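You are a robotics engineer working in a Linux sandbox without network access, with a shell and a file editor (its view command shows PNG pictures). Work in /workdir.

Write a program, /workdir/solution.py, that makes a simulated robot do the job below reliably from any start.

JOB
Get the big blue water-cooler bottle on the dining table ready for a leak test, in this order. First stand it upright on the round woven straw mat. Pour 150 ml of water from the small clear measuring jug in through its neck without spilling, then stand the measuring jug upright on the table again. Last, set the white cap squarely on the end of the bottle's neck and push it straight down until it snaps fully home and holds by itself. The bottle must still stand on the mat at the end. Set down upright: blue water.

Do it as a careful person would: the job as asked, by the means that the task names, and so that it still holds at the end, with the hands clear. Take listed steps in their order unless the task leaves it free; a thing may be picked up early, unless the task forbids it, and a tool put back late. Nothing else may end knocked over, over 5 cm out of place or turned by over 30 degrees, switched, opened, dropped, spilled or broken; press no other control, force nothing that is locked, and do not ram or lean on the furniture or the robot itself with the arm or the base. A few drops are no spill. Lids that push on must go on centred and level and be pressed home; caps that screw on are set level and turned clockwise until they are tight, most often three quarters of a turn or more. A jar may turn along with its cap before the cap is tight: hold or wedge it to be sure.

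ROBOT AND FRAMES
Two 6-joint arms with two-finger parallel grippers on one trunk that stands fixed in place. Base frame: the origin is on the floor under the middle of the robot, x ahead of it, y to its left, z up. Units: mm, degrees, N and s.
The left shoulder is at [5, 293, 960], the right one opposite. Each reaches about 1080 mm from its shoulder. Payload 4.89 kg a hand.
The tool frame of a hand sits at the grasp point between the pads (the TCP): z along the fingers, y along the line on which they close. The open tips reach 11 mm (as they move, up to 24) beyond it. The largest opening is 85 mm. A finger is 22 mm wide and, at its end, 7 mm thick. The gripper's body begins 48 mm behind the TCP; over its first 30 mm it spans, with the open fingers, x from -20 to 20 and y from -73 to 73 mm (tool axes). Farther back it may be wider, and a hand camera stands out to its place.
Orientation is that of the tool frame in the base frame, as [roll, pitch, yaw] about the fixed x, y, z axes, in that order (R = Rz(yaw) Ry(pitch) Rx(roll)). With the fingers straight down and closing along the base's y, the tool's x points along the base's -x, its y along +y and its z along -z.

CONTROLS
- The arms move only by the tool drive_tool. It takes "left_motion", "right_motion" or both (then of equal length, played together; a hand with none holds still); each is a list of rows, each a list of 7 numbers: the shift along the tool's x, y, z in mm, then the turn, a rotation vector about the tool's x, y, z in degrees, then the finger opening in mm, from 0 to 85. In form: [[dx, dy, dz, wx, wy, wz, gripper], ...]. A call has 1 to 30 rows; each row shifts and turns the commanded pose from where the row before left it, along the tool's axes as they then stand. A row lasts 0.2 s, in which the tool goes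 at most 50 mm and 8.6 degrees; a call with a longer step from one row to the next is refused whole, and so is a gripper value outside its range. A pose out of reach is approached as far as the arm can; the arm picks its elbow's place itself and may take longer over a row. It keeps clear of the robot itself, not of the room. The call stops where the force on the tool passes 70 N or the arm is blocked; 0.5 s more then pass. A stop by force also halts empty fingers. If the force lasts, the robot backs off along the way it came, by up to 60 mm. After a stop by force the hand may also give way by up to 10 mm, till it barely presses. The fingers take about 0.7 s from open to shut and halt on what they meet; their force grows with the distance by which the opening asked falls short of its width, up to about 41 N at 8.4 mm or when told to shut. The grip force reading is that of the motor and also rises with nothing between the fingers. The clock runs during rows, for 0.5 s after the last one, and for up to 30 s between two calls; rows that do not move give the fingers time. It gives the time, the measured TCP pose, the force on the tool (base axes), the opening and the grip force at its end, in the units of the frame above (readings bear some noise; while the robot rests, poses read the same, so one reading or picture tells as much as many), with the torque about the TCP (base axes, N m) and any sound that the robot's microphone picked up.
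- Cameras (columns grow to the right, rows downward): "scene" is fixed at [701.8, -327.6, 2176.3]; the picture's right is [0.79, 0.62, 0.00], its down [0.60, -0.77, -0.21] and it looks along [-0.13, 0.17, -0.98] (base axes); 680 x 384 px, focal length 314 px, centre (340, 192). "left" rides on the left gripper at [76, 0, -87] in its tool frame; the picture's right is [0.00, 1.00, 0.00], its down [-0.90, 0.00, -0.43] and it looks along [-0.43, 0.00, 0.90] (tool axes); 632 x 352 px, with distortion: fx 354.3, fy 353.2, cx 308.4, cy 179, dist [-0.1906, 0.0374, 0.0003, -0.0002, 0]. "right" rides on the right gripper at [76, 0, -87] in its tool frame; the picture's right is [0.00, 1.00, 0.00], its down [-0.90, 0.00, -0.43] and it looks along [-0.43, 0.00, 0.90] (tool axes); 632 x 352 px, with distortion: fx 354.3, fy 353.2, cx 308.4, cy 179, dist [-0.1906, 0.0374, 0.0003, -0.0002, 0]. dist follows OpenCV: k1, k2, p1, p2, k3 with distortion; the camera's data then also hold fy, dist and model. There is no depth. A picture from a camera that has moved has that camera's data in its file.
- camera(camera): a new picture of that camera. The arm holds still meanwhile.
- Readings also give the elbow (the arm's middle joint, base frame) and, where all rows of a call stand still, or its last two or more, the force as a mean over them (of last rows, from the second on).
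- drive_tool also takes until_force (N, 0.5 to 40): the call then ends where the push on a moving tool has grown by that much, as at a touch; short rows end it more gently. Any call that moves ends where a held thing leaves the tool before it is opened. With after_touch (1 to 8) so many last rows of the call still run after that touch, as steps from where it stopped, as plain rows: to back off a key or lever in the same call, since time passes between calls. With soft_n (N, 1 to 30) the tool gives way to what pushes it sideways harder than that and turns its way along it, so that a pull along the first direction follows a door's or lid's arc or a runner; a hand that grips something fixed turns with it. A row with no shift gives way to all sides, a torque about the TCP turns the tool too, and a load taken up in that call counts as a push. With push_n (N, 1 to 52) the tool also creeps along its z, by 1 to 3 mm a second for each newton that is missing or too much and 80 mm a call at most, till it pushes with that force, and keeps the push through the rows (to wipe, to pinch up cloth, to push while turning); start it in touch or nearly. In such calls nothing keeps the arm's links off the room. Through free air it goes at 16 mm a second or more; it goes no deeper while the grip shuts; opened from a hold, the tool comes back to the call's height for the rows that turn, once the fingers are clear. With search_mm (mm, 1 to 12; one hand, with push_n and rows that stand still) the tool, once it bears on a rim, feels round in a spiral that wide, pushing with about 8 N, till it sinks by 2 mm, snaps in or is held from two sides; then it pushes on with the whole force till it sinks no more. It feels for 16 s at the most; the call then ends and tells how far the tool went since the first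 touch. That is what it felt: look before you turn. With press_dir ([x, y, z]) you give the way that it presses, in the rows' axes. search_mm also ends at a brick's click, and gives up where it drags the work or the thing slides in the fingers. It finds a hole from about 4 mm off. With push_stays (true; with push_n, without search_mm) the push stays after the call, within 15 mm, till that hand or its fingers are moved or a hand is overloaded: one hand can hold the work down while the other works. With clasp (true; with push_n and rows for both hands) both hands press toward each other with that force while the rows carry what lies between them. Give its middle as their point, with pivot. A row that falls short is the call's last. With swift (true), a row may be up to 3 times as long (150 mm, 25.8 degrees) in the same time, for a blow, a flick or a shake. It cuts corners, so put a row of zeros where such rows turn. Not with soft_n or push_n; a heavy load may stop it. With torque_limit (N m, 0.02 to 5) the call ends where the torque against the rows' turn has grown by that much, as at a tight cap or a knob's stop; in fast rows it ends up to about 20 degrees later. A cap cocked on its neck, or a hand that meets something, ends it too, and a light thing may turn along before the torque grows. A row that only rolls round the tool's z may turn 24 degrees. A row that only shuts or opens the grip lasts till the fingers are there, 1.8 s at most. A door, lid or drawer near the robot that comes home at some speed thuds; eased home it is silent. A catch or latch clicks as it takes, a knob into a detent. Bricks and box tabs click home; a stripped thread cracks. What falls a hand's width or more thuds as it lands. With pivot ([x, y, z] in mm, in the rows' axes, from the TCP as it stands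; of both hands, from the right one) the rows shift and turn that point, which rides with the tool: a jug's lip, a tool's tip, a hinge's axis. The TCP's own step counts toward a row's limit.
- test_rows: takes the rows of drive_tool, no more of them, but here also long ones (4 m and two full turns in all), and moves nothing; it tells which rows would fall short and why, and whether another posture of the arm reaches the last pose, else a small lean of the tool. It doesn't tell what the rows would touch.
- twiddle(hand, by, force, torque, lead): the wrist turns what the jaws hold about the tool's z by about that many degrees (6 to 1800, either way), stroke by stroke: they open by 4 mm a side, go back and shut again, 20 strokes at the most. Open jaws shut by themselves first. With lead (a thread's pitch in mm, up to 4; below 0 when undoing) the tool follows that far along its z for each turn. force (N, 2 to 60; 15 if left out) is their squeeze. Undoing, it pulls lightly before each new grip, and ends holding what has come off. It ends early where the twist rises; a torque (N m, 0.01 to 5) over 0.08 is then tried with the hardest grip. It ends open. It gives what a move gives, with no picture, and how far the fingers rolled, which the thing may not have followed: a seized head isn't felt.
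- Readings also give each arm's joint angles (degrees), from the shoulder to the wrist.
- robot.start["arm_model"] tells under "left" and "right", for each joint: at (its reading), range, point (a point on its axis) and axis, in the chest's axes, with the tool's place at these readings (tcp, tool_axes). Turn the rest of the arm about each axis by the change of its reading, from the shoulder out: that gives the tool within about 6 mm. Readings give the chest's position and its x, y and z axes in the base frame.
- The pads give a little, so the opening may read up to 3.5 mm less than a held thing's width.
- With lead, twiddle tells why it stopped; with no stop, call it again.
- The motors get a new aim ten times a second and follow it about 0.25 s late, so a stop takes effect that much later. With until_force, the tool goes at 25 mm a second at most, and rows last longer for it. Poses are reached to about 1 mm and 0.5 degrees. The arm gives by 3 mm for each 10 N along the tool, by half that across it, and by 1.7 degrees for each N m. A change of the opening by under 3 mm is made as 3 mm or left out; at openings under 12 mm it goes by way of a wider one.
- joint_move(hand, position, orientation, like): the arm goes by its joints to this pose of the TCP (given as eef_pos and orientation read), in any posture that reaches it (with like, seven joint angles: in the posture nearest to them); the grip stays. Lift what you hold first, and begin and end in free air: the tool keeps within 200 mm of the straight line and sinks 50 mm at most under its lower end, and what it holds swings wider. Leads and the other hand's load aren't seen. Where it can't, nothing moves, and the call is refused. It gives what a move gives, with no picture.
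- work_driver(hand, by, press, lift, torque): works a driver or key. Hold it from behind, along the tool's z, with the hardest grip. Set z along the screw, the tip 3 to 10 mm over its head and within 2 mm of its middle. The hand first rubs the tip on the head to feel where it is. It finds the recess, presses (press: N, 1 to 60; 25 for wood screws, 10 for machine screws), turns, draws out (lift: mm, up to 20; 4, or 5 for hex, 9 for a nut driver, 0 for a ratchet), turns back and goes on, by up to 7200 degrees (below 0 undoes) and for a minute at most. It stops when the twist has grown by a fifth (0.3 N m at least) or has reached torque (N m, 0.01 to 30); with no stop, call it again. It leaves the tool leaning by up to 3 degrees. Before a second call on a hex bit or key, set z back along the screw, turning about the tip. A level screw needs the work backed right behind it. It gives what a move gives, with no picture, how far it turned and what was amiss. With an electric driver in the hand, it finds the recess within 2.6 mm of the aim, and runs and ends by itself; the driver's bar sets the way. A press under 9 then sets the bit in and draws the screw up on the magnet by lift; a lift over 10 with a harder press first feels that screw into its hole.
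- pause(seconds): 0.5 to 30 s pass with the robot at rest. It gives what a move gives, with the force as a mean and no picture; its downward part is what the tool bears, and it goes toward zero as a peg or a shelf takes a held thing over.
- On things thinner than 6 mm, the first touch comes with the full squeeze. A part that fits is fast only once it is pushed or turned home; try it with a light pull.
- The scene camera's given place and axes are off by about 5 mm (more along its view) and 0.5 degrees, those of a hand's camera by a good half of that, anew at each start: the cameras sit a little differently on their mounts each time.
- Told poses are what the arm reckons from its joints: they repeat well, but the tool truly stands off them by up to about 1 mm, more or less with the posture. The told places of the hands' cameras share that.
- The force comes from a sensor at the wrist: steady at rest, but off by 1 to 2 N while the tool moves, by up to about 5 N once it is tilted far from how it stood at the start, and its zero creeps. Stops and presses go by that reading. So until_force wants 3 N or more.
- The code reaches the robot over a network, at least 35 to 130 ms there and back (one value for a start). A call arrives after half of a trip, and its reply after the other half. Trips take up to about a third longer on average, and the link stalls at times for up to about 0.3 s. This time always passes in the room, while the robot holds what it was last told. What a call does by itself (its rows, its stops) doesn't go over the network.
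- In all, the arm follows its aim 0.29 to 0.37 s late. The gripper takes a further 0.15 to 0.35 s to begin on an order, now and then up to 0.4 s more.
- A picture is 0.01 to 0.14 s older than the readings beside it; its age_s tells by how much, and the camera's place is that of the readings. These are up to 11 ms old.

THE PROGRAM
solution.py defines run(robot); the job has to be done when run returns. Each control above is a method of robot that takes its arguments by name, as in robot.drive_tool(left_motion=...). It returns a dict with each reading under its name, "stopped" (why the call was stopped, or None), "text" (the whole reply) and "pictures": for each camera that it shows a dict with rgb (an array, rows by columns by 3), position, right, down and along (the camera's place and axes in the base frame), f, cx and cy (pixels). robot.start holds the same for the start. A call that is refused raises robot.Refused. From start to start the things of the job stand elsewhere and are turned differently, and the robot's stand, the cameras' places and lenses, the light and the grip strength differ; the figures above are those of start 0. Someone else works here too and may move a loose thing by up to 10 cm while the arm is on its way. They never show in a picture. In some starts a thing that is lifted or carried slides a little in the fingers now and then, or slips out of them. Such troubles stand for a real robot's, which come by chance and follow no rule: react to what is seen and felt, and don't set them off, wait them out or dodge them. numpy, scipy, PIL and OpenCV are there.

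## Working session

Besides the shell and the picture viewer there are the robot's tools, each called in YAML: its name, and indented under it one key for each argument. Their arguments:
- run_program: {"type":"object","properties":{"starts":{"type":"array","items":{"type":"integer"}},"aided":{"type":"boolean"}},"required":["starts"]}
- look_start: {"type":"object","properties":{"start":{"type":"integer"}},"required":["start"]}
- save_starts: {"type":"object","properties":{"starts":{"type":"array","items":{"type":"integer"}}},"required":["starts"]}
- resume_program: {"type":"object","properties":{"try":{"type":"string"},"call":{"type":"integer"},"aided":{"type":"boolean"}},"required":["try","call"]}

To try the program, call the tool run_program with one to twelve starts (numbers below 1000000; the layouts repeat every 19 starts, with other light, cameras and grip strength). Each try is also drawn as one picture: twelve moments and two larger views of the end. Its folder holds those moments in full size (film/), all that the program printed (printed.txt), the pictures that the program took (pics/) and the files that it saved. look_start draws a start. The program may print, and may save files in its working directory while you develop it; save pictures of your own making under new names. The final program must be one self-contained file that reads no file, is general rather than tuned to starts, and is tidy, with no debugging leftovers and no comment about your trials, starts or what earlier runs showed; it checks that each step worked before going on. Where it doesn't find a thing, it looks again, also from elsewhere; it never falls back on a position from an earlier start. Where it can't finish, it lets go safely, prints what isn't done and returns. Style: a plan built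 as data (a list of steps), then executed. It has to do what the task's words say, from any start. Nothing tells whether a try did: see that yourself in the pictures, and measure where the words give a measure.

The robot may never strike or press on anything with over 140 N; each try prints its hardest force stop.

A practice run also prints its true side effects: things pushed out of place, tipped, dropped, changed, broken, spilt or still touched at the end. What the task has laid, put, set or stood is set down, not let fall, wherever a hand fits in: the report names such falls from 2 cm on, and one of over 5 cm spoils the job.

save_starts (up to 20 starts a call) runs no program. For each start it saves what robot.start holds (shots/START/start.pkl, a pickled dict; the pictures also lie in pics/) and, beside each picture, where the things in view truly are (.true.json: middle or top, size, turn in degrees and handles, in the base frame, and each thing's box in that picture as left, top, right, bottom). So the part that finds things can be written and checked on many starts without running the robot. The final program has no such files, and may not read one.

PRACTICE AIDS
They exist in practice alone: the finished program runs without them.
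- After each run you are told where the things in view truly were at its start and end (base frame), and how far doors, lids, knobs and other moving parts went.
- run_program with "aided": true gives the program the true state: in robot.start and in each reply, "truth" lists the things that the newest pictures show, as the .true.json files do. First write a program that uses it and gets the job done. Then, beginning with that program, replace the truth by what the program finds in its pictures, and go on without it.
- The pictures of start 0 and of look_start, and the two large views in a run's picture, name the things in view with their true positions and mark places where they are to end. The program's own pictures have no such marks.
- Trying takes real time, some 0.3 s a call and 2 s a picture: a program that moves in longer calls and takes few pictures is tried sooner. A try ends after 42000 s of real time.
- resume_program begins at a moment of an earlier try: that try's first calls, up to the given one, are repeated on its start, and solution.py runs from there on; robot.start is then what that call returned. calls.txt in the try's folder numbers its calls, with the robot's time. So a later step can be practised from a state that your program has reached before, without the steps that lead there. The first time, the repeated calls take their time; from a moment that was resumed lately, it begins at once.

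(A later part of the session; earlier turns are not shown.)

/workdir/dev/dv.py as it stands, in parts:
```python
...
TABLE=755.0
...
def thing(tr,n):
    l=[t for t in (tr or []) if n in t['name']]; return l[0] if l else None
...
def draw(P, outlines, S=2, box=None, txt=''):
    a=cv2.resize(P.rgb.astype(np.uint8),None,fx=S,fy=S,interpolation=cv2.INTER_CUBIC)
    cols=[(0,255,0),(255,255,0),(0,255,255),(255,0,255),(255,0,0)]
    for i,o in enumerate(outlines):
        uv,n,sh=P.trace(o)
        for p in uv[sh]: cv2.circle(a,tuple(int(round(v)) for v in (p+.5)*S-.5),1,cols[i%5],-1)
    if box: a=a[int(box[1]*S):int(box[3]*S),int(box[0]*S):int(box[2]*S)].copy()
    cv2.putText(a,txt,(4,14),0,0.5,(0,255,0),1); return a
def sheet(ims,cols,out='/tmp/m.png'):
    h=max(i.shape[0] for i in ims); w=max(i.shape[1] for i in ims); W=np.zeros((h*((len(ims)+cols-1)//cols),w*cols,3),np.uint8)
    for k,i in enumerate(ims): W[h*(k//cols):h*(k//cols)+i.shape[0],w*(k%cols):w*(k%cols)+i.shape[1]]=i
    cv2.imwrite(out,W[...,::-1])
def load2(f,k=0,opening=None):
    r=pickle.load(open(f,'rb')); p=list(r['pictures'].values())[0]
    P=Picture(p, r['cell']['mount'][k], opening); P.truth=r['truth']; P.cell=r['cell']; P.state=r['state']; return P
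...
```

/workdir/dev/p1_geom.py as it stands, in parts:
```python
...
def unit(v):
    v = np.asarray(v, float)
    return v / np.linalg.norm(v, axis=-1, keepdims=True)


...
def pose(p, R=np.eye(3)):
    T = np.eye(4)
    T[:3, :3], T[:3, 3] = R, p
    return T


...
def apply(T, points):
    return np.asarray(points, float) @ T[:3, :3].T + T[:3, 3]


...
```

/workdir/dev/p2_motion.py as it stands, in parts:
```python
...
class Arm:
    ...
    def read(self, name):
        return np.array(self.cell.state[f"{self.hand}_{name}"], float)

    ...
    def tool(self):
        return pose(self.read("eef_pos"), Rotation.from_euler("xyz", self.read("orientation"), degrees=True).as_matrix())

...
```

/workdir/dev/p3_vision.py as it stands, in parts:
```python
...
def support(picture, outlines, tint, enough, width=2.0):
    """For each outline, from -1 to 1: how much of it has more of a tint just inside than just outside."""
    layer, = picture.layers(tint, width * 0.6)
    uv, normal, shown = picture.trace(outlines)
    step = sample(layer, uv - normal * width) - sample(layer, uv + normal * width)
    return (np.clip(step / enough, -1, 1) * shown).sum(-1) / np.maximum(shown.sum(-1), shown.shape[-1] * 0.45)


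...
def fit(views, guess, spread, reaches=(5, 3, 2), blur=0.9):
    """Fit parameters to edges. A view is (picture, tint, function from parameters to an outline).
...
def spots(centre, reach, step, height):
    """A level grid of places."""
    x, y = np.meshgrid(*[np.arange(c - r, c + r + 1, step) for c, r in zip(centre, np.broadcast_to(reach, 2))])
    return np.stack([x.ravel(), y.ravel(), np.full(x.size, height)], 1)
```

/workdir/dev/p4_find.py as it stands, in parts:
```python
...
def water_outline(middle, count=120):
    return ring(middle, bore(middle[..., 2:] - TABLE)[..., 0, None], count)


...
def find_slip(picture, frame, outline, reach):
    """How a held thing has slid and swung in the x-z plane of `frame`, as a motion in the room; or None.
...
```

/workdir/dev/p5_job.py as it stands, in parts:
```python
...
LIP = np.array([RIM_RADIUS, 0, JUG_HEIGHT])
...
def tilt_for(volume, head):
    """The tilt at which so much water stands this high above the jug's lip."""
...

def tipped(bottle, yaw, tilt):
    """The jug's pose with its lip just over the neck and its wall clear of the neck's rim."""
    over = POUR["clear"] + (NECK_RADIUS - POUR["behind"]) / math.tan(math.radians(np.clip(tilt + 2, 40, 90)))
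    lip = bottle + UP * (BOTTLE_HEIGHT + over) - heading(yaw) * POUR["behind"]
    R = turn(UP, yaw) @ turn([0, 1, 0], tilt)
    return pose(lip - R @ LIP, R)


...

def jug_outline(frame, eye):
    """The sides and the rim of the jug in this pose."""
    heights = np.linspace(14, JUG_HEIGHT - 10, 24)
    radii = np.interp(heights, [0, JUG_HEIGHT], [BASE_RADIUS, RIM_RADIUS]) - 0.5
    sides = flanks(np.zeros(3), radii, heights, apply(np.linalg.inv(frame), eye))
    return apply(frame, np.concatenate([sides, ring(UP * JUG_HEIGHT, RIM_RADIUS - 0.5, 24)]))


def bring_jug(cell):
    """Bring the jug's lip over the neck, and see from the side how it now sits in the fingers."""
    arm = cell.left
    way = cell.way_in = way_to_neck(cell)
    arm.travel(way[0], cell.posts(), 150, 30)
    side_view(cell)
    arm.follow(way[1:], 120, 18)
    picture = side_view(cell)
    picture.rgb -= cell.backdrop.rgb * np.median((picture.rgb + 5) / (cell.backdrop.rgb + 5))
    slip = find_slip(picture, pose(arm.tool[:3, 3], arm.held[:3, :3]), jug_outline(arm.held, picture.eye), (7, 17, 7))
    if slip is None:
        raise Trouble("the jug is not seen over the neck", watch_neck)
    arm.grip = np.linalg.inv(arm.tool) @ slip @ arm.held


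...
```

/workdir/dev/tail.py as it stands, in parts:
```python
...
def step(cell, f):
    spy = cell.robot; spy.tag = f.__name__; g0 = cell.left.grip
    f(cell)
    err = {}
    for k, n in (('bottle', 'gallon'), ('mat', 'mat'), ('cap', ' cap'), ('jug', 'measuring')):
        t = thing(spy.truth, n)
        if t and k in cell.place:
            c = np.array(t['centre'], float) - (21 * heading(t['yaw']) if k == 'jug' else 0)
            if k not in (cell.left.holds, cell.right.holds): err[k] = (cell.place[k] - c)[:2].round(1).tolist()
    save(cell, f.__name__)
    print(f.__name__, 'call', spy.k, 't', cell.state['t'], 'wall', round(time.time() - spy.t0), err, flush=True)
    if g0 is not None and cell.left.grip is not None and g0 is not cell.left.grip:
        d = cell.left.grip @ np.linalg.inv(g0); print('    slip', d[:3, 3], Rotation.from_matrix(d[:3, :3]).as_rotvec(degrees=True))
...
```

View /tmp/m.png

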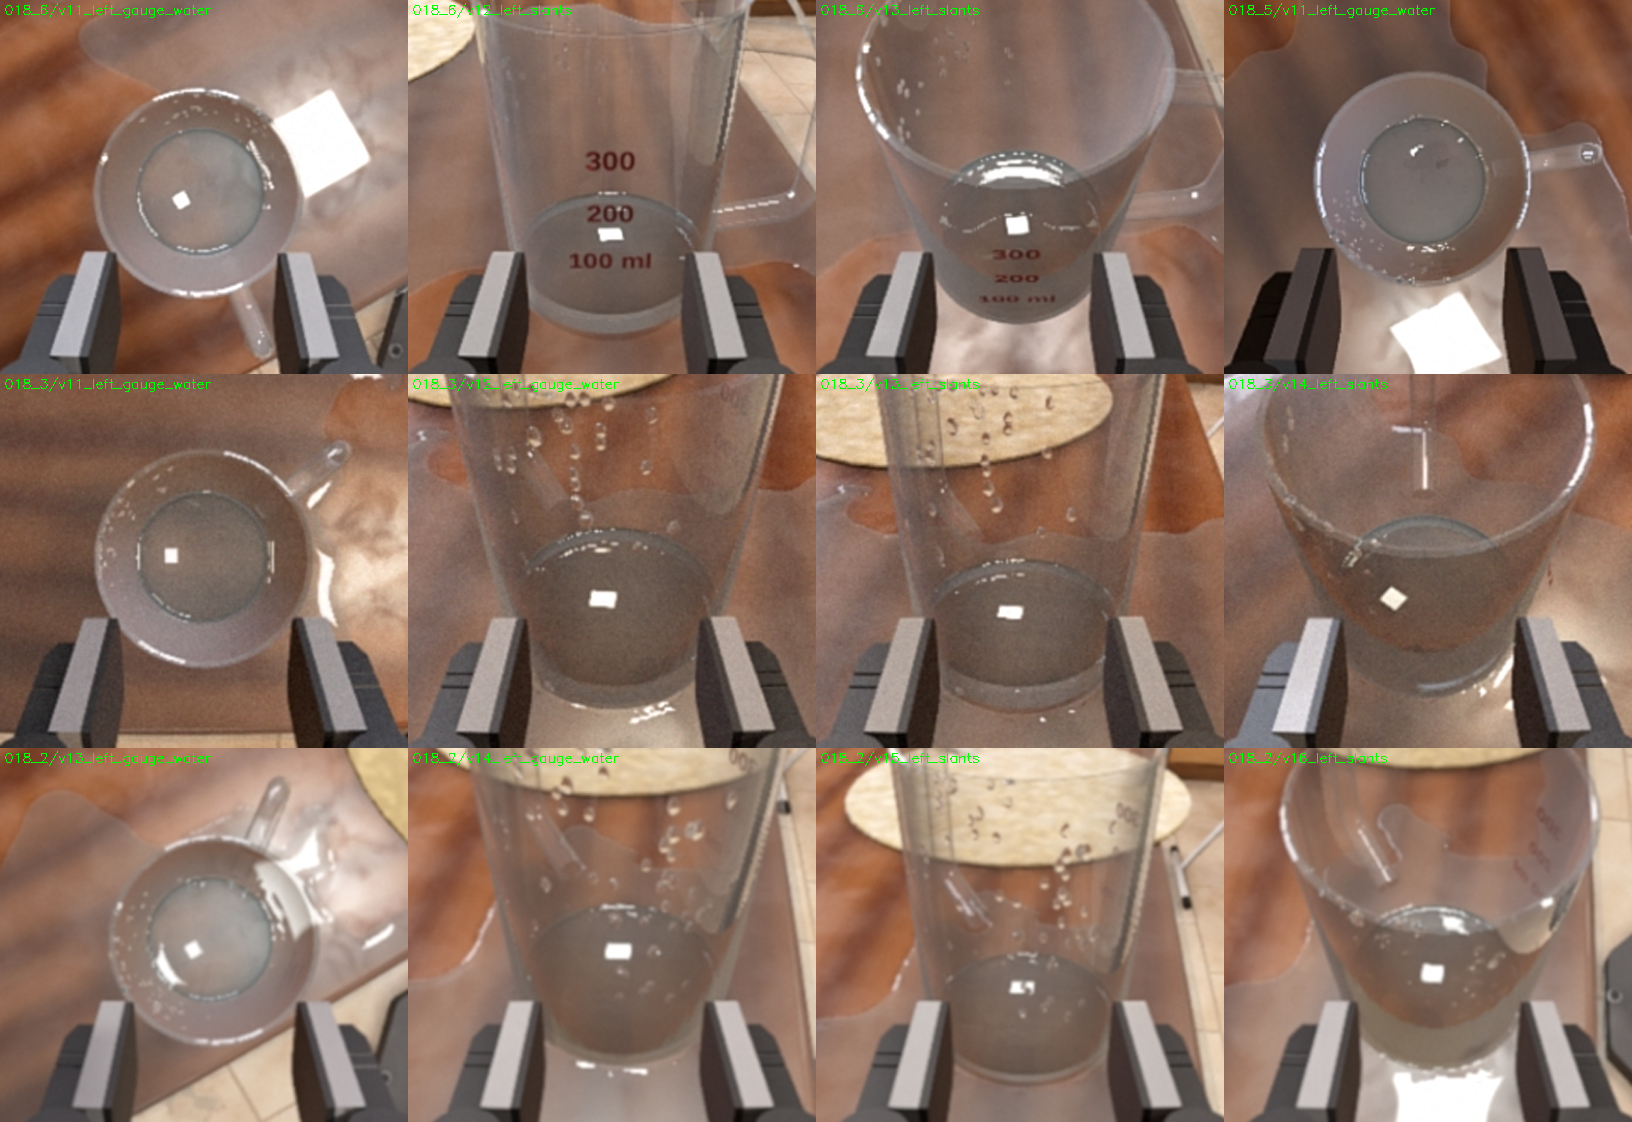

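```bash
cd /workdir; cat > /tmp/c3.py <<'E'
exec(open('/workdir/dev/dv.py').read())
src=open('/workdir/dev/p5_job.py').read()
exec(src[src.index('LIP = '):src.index('def tipped')])
for s,v0,out,fin in [(0,210.1,178,85.8),(3,247.6,186,81.3),(7,216.7,181,84.9),(18,208,178,86.1),(1,192.5,180,88.2),(2,205.2,185,86.4),(5,199.8,178,87.2),(6,240.1,182,82.2)]:
    h=optimize.brentq(lambda h: tilt_for(v0-out,h)-fin,-8,12)
    fs=sorted(glob.glob(f'/workdir/runs/018_start{s}/v*gauge_water*')); f=[x for x in fs if int(x.split('/v')[1][:2])>9][0]
    P=load2(f,0,36); near=P.cell['place']['jug']; res=[]
    for reach in (125,30):
        step = max(1.5, reach / 40)
        places = np.concatenate([spots(near, reach, step, TABLE + level) for level in (12, 26, 40, 54, 68, 82)])
        score = support(P, water_outline(places, 24), "teal", 0.25, 4.0)
        m,share=fit([(P,'teal',water_outline)],places[score.argmax()],30,(8,4,2))
        res.append((round(float(score.max()),2), (m-near).round(1), round(float(share),2)))
    print(s,'rest',round(v0-out),'head',round(h,2),res)
for v in (190,210,230,250): print(v,[round(float(tilt_for(v-150,h)),1) for h in (3,4,5,6,10)], tilt_for(v,0), tilt_for(v,5))
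E
python3 /tmp/c3.py
```

```text
0 rest 32 head 5.71 [(0.58, array([ 0.8,  3.9, 15.3]), 0.93), (0.6, array([ 0.8,  3.9, 15.3]), 0.93)]
3 rest 62 head 5.18 [(0.57, array([-0.5, -2.3, 21.6]), 0.89), (0.57, array([-0.5, -2.3, 21.6]), 0.89)]
7 rest 36 head 5.32 [(0.59, array([ 2.7, -2.2, 17.5]), 0.95), (0.62, array([-6.6,  4.1, 87.9]), 0.55)]
18 rest 30 head 5.68 [(0.58, array([-0.9, -3. , 16.4]), 0.95), (0.6, array([-0.9, -3. , 16.4]), 0.95)]
1 rest 12 head 4.5 [(0.64, array([ -31.6, -132.9,   -8.9]), 0.57), (0.37, array([ 2.6, -1. , 11.7]), 0.71)]
2 rest 20 head 4.2 [(0.55, array([-1.6,  0.4, 12.6]), 1.0), (0.58, array([-1.6,  0.4, 12.6]), 1.0)]
5 rest 22 head 5.37 [(0.64, array([ 87. , -60.7, -39.1]), 0.36), (0.56, array([ 0.7,  0.9, 11.5]), 0.99)]
6 rest 58 head 5.71 [(0.59, array([-7.4,  7.1, 89.5]), 0.44), (0.6, array([-7.4,  7.1, 89.4]), 0.44)]
190 [82.3, 83.1, 84.0, 84.9, 88.6] 64.36329095908495 68.29309604900583
210 [79.6, 80.5, 81.3, 82.2, 85.8] 62.6776469884524 66.58756959611623
230 [77.3, 78.1, 79.0, 79.8, 83.3] 61.02715047552698 64.92311233080564
250 [75.1, 76.0, 76.8, 77.6, 81.1] 59.39922855862919 63.28924557667765
```

```bash
cd /workdir; cat > /tmp/c4.py <<'E'
exec(open('/workdir/dev/dv.py').read())
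src=open('/workdir/dev/p5_job.py').read()
exec(src[src.index('LIP = '):src.index('def tipped')]); exec(src[src.index('def jug_outline'):src.index('def bring_jug')])
def truth_local(P):
    F=P.cell['tool'][0]@P.cell['grip'][0]; t=thing(P.truth,'measuring'); Fi=np.linalg.inv(F)
    c=apply(Fi,np.array(t['centre'],float)); h=apply(Fi,np.array(t['handles'][0],float))
    d=unit((h-c)*[1,1,0]); return c-23.5*d-[0,0,62.5], t['tilt']-np.degrees(np.arccos(F[2,2]))
for s in (0,3,7,18,1,2,5,6):
    print(s,[ (lambda r:(r[0].round(1).tolist(),round(float(r[1]),1)))(truth_local(load2(f))) for f in sorted(glob.glob(f'/workdir/runs/018_start{s}/v*spill*'))])
ims=[]
for s in (3,7,18):
    f=sorted(glob.glob(f'/workdir/runs/012_start{s}/v*right_bring_jug*'))[-1]; P=load2(f,1,85)
    B=load2(glob.glob(f'/workdir/runs/012_start{s}/v*watch_neck*')[0],1,85)
    F=P.cell['tool'][0]@P.cell['grip'][0]; tool=P.cell['tool'][0]
    P.rgb-=B.rgb*np.median((P.rgb+5)/(B.rgb+5))
    frame=pose(tool[:3,3],F[:3,:3])
    S=find_slip(P,frame,jug_outline(F,P.eye),(7,17,7)); G=np.linalg.inv(F)@S@F
    t=thing(P.truth,'gallon'); ne=F[:3,:3].T@((P.cell['place']['bottle']-t['centre'])*[1,1,0])
    print(s,'truth',truth_local(P),'neck err',ne,'fit mid',apply(G,[0,0,62.5])-[0,0,62.5],'lip',apply(G,LIP)-LIP,Rotation.from_matrix(G[:3,:3]).as_rotvec(degrees=True))
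    P.rgb=np.clip(P.rgb*2+128,0,255); ims.append(draw(P,[jug_outline(S@F,P.eye)],2.2,(130,0,400,220)))
sheet(ims,3)
E
python3 /tmp/c4.py
```

```text
0 [([-1.2, -3.1, -2.8], 1.9), ([-2.2, -2.9, -2.0], 1.8), ([-2.6, -3.1, -7.2], 1.1)]
3 [([-0.9, 2.1, 0.5], 2.4), ([-0.4, 2.4, -1.5], 1.8), ([-0.3, 3.0, -0.7], 0.4)]
7 [([-1.9, -3.0, -0.6], 2.2), ([-1.8, -3.0, 0.1], 1.2), ([-0.9, -2.3, -0.9], 0.8)]
18 [([-1.8, 4.1, -0.7], 2.0), ([-1.6, 3.3, -0.5], 1.2), ([-1.9, 3.8, 0.3], 0.7)]
1 [([-2.0, 0.5, -0.5], 1.9), ([-0.5, 0.1, 0.5], 1.1), ([-0.3, -0.5, 0.3], 0.5)]
2 [([-1.6, 3.1, 0.2], 1.9), ([-1.3, 4.0, 0.9], 1.9), ([-1.6, 3.5, 0.4], 1.4)]
5 [([-1.9, -3.5, 0.5], 2.0), ([-2.3, -4.5, 0.6], 1.5), ([-2.1, -3.6, 0.2], 0.7)]
6 [([-2.0, 2.6, 0.2], 1.8), ([-1.4, 2.6, -0.5], 2.0), ([-0.2, 2.9, 0.5], 0.8)]
3 truth (array([-1.1 , -4.75, -6.14]), np.float64(1.300093948396949)) neck err [-1.72  1.17 -2.1 ] fit mid [-3.9  -0.   -6.19] lip [-1.37 -0.   -8.08] [ 0.    2.36 -0.  ]
7 truth (array([-0.9 , -2.04,  0.14]), np.float64(0.5007746279629046)) neck err [-0.63 -1.98 -0.82] fit mid [-0.06  0.    0.58] lip [ 1.67  0.   -0.69] [-0.   1.6  0. ]
18 truth (array([-2.2 , -3.25,  0.8 ]), np.float64(1.2000101581490838)) neck err [-0.84  1.39 -1.16] fit mid [-1.87  0.   -0.58] lip [-1.29  0.   -1.  ] [-0.    0.54  0.  ]
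```

View /tmp/m.png

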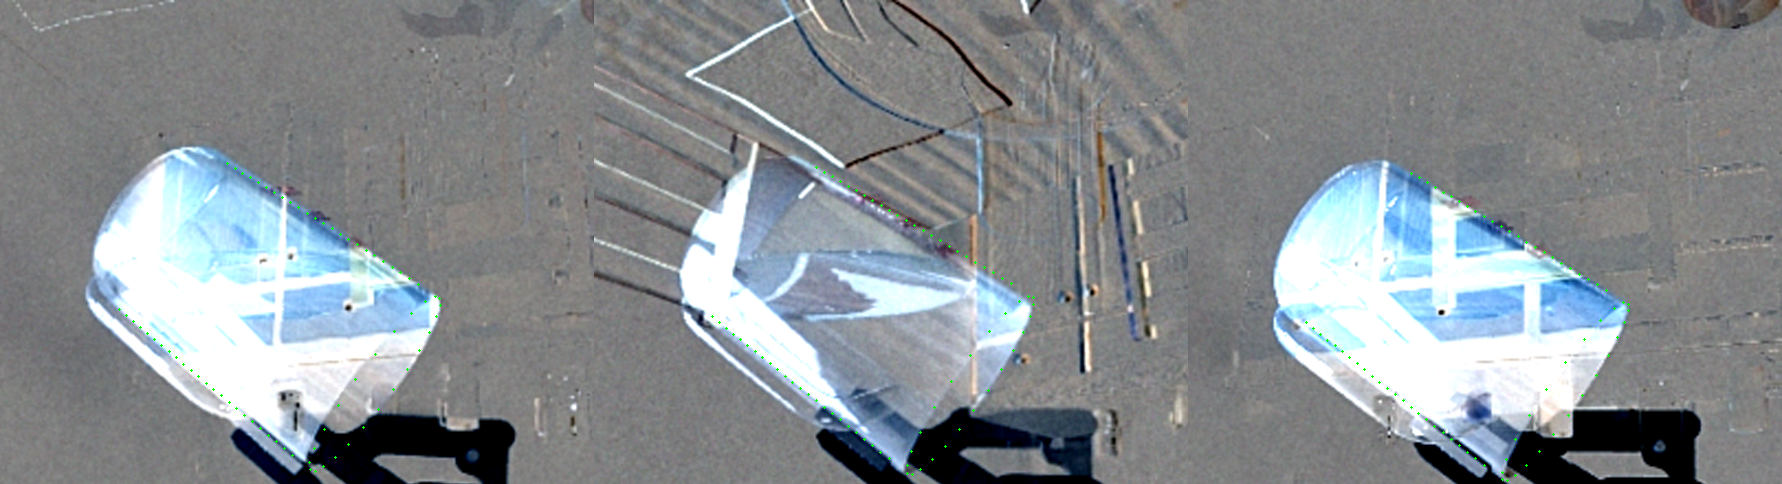

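```bash
cd /workdir; for r in 018 007; do for d in runs/${r}_*; do echo $d $(ls -lrt --time-style=+%H:%M:%S $d/*.pkl | awk 'NR==1{a=$6} {b=$6} END{print a,b}'); done; done; cat dev/fake.py
```

```text
runs/018_start0 17:28:17 17:44:35
runs/018_start1 17:28:15 17:51:24
runs/018_start18 17:28:18 17:44:21
runs/018_start2 17:27:23 17:44:55
runs/018_start3 17:27:22 17:44:27
runs/018_start5 17:27:22 17:44:52
runs/018_start6 17:28:18 17:45:06
runs/018_start7 17:27:24 17:43:04
runs/007_start1 07:55:05 07:55:35
runs/007_start10 07:55:52 07:56:18
runs/007_start13 07:54:18 07:54:34
runs/007_start16 07:55:05 07:55:34
runs/007_start18 07:55:53 07:56:13
runs/007_start2 07:54:18 07:54:39
runs/007_start3 07:55:05 07:55:37
runs/007_start4 07:54:18 07:54:45
runs/007_start5 07:55:06 07:55:34
runs/007_start6 07:55:53 07:56:17
runs/007_start7 07:55:53 07:56:16
runs/007_start8 07:54:18 07:54:43
import sys,pickle,importlib,time,traceback,os
import numpy as np
sys.path.insert(0,'/workdir'); os.chdir('/tmp')
import solution as S
from scipy.spatial.transform import Rotation
L=pickle.load(open('/workdir/dev/layouts.pkl','rb'))
class Fake:
    class Refused(Exception): pass
    def __init__(s,n,shift=None):
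        s.start=pickle.load(open(f'/workdir/shots/{n}/start.pkl','rb')); s.st=dict(s.start); d=L[n]
        s.w={k:S.at(d[k],755) for k in ('bottle','mat','jug','cap')}; s.yaw=d['yaw']; s.held={}; s.cell=None; s.minroom=(999,''); s.minease=(999,''); s.tag=''; s.pics=0; s.shift=shift; s.tilt=0
    def T(s,h): return S.pose(s.st[h+'_eef_pos'],Rotation.from_euler('xyz',s.st[h+'_orientation'],degrees=True).as_matrix())
    def pause(s,seconds): s.st['t']+=seconds; return dict(s.st)
    def drive_tool(s,left_motion=None,right_motion=None,until_force=None,**k):
        h,rows=('left',left_motion) if left_motion else ('right',right_motion); assert 1<=len(rows)<=30,len(rows)
        arm=getattr(s.cell,h); T=s.T(h); s.st['stopped']=None; Ts=[]
        for r in rows:
            assert np.linalg.norm(r[:3])<=50 and np.linalg.norm(r[3:6])<=8.6,r
            T=T@S.pose(r[:3],Rotation.from_rotvec(r[3:6],degrees=True).as_matrix()); Ts.append(T)
            s.st['t']+=max(.2,np.linalg.norm(r[:3])/25 if until_force else 0)
        s.st['t']+=.6; s.st[h+'_eef_pos']=T[:3,3].tolist(); s.st[h+'_orientation']=Rotation.from_matrix(T[:3,:3]).as_euler('xyz',degrees=True).tolist()
        q=arm.kin.joints(np.array(Ts)); e=arm.kin.ease(q); s.minease=min(s.minease,(round(e),s.tag))
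        if not until_force and s.tag not in ('pour',) and e>0 and len(rows)>1:
            near=[n for n in ('jug','cap','bottle') if n not in s.held.get(h,{}) and np.linalg.norm(Ts[0][:3,3]-s.w[n]-S.UP*{'jug':105,'cap':24,'bottle':453}[n])<100]
            s.minroom=min(s.minroom,(round(arm.room(q,s.cell.posts(**dict.fromkeys(near)),load=S.NO_LOAD if T[2,3]<900 or Ts[0][2,3]<900 else None)),s.tag+':'+h))
        w=rows[-1][6]
        if arm.holds and w==S.SQUEEZES[arm.holds] and h not in s.held: s.held[h]={arm.holds:np.linalg.inv(T)@S.pose(s.w[arm.holds],S.turn(S.UP,s.yaw))}; s.st['t']+=1
        if not arm.holds and h in s.held:
            (n,g),=s.held.pop(h).items(); s.w[n]=S.at((T@g)[:3,3],755); s.st['t']+=1
            if n=='jug': s.yaw=S.bearing((T@g)[:3,0])
        s.st[h+'_width']=S.WIDTHS[arm.holds] if arm.holds and h in s.held else w
        s.st[h+'_ft_force']=[0,0,0]; s.st[h+'_grip_force']=30*(h in s.held)
        if h in s.held:
            (n,g),=s.held[h].items(); z=(T@g)[2,3]; s.st[h+'_ft_force']=[0,0,-7.6 if z>760 else 0]
            if n=='jug' and s.tag in ('take_jug','make_room'): s.tilt=max(s.tilt,max(np.degrees(np.arccos(min(1,(t@g)[2,2]))) for t in Ts))
        return dict(s.st)
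    def camera(s,camera):
        s.pics+=1; s.st['t']+=.3
        if s.shift and s.tag==s.shift[0]: s.w[s.shift[1]]=s.w[s.shift[1]]+s.shift[2]; s.shift=None
        return dict(pictures=s.start['pictures'])
R=None
S.fit=lambda v,g,*a:(g,1)
S.neck_offset=lambda p,f:np.zeros(3) if S.gap(f,R.w['bottle'])<2 else None
S.find=lambda p,name,near,reach,floor=755,posts=():S.at(R.w[name],floor)
S.find_water=lambda p,near,reach:S.at(R.w['jug'],755+float(os.environ.get('LV',45)))
S.find_handle=lambda p,foot:R.yaw
S.find_neck=lambda ps,near,reach=14:S.at(R.w['bottle'],near[2]) if S.gap(near,R.w['bottle'])<reach else None
S.true_mount=lambda ps,caps:(np.r_[np.zeros(6),caps[-1][:2],31],0)
S.find_slip=lambda *a:np.eye(4)
def go(n,names,shift=None):
    global R
    R=Fake(n,shift); cell=R.cell=S.Cell(R); out=f'{n:2d}'; t0=time.time()
    try:
        for f in names:
            R.tag=f; getattr(S,f)(cell); out+=f' {R.st["t"]:.0f}'
    except S.Trouble as e: out+=f' TROUBLE {f}: {e}'
    mv={k:(R.w[k][:2]).round().tolist() for k in ('jug',) if S.gap(R.w[k],L[n][k])>20}
    print(out,'| room',R.minroom,'ease',R.minease,'pics',R.pics,'cpu',round(time.time()-t0),mv,R.w['cap'][:2].round(),flush=True)
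if __name__=='__main__':
    for n in eval(sys.argv[1]): go(n,sys.argv[2].split())
```

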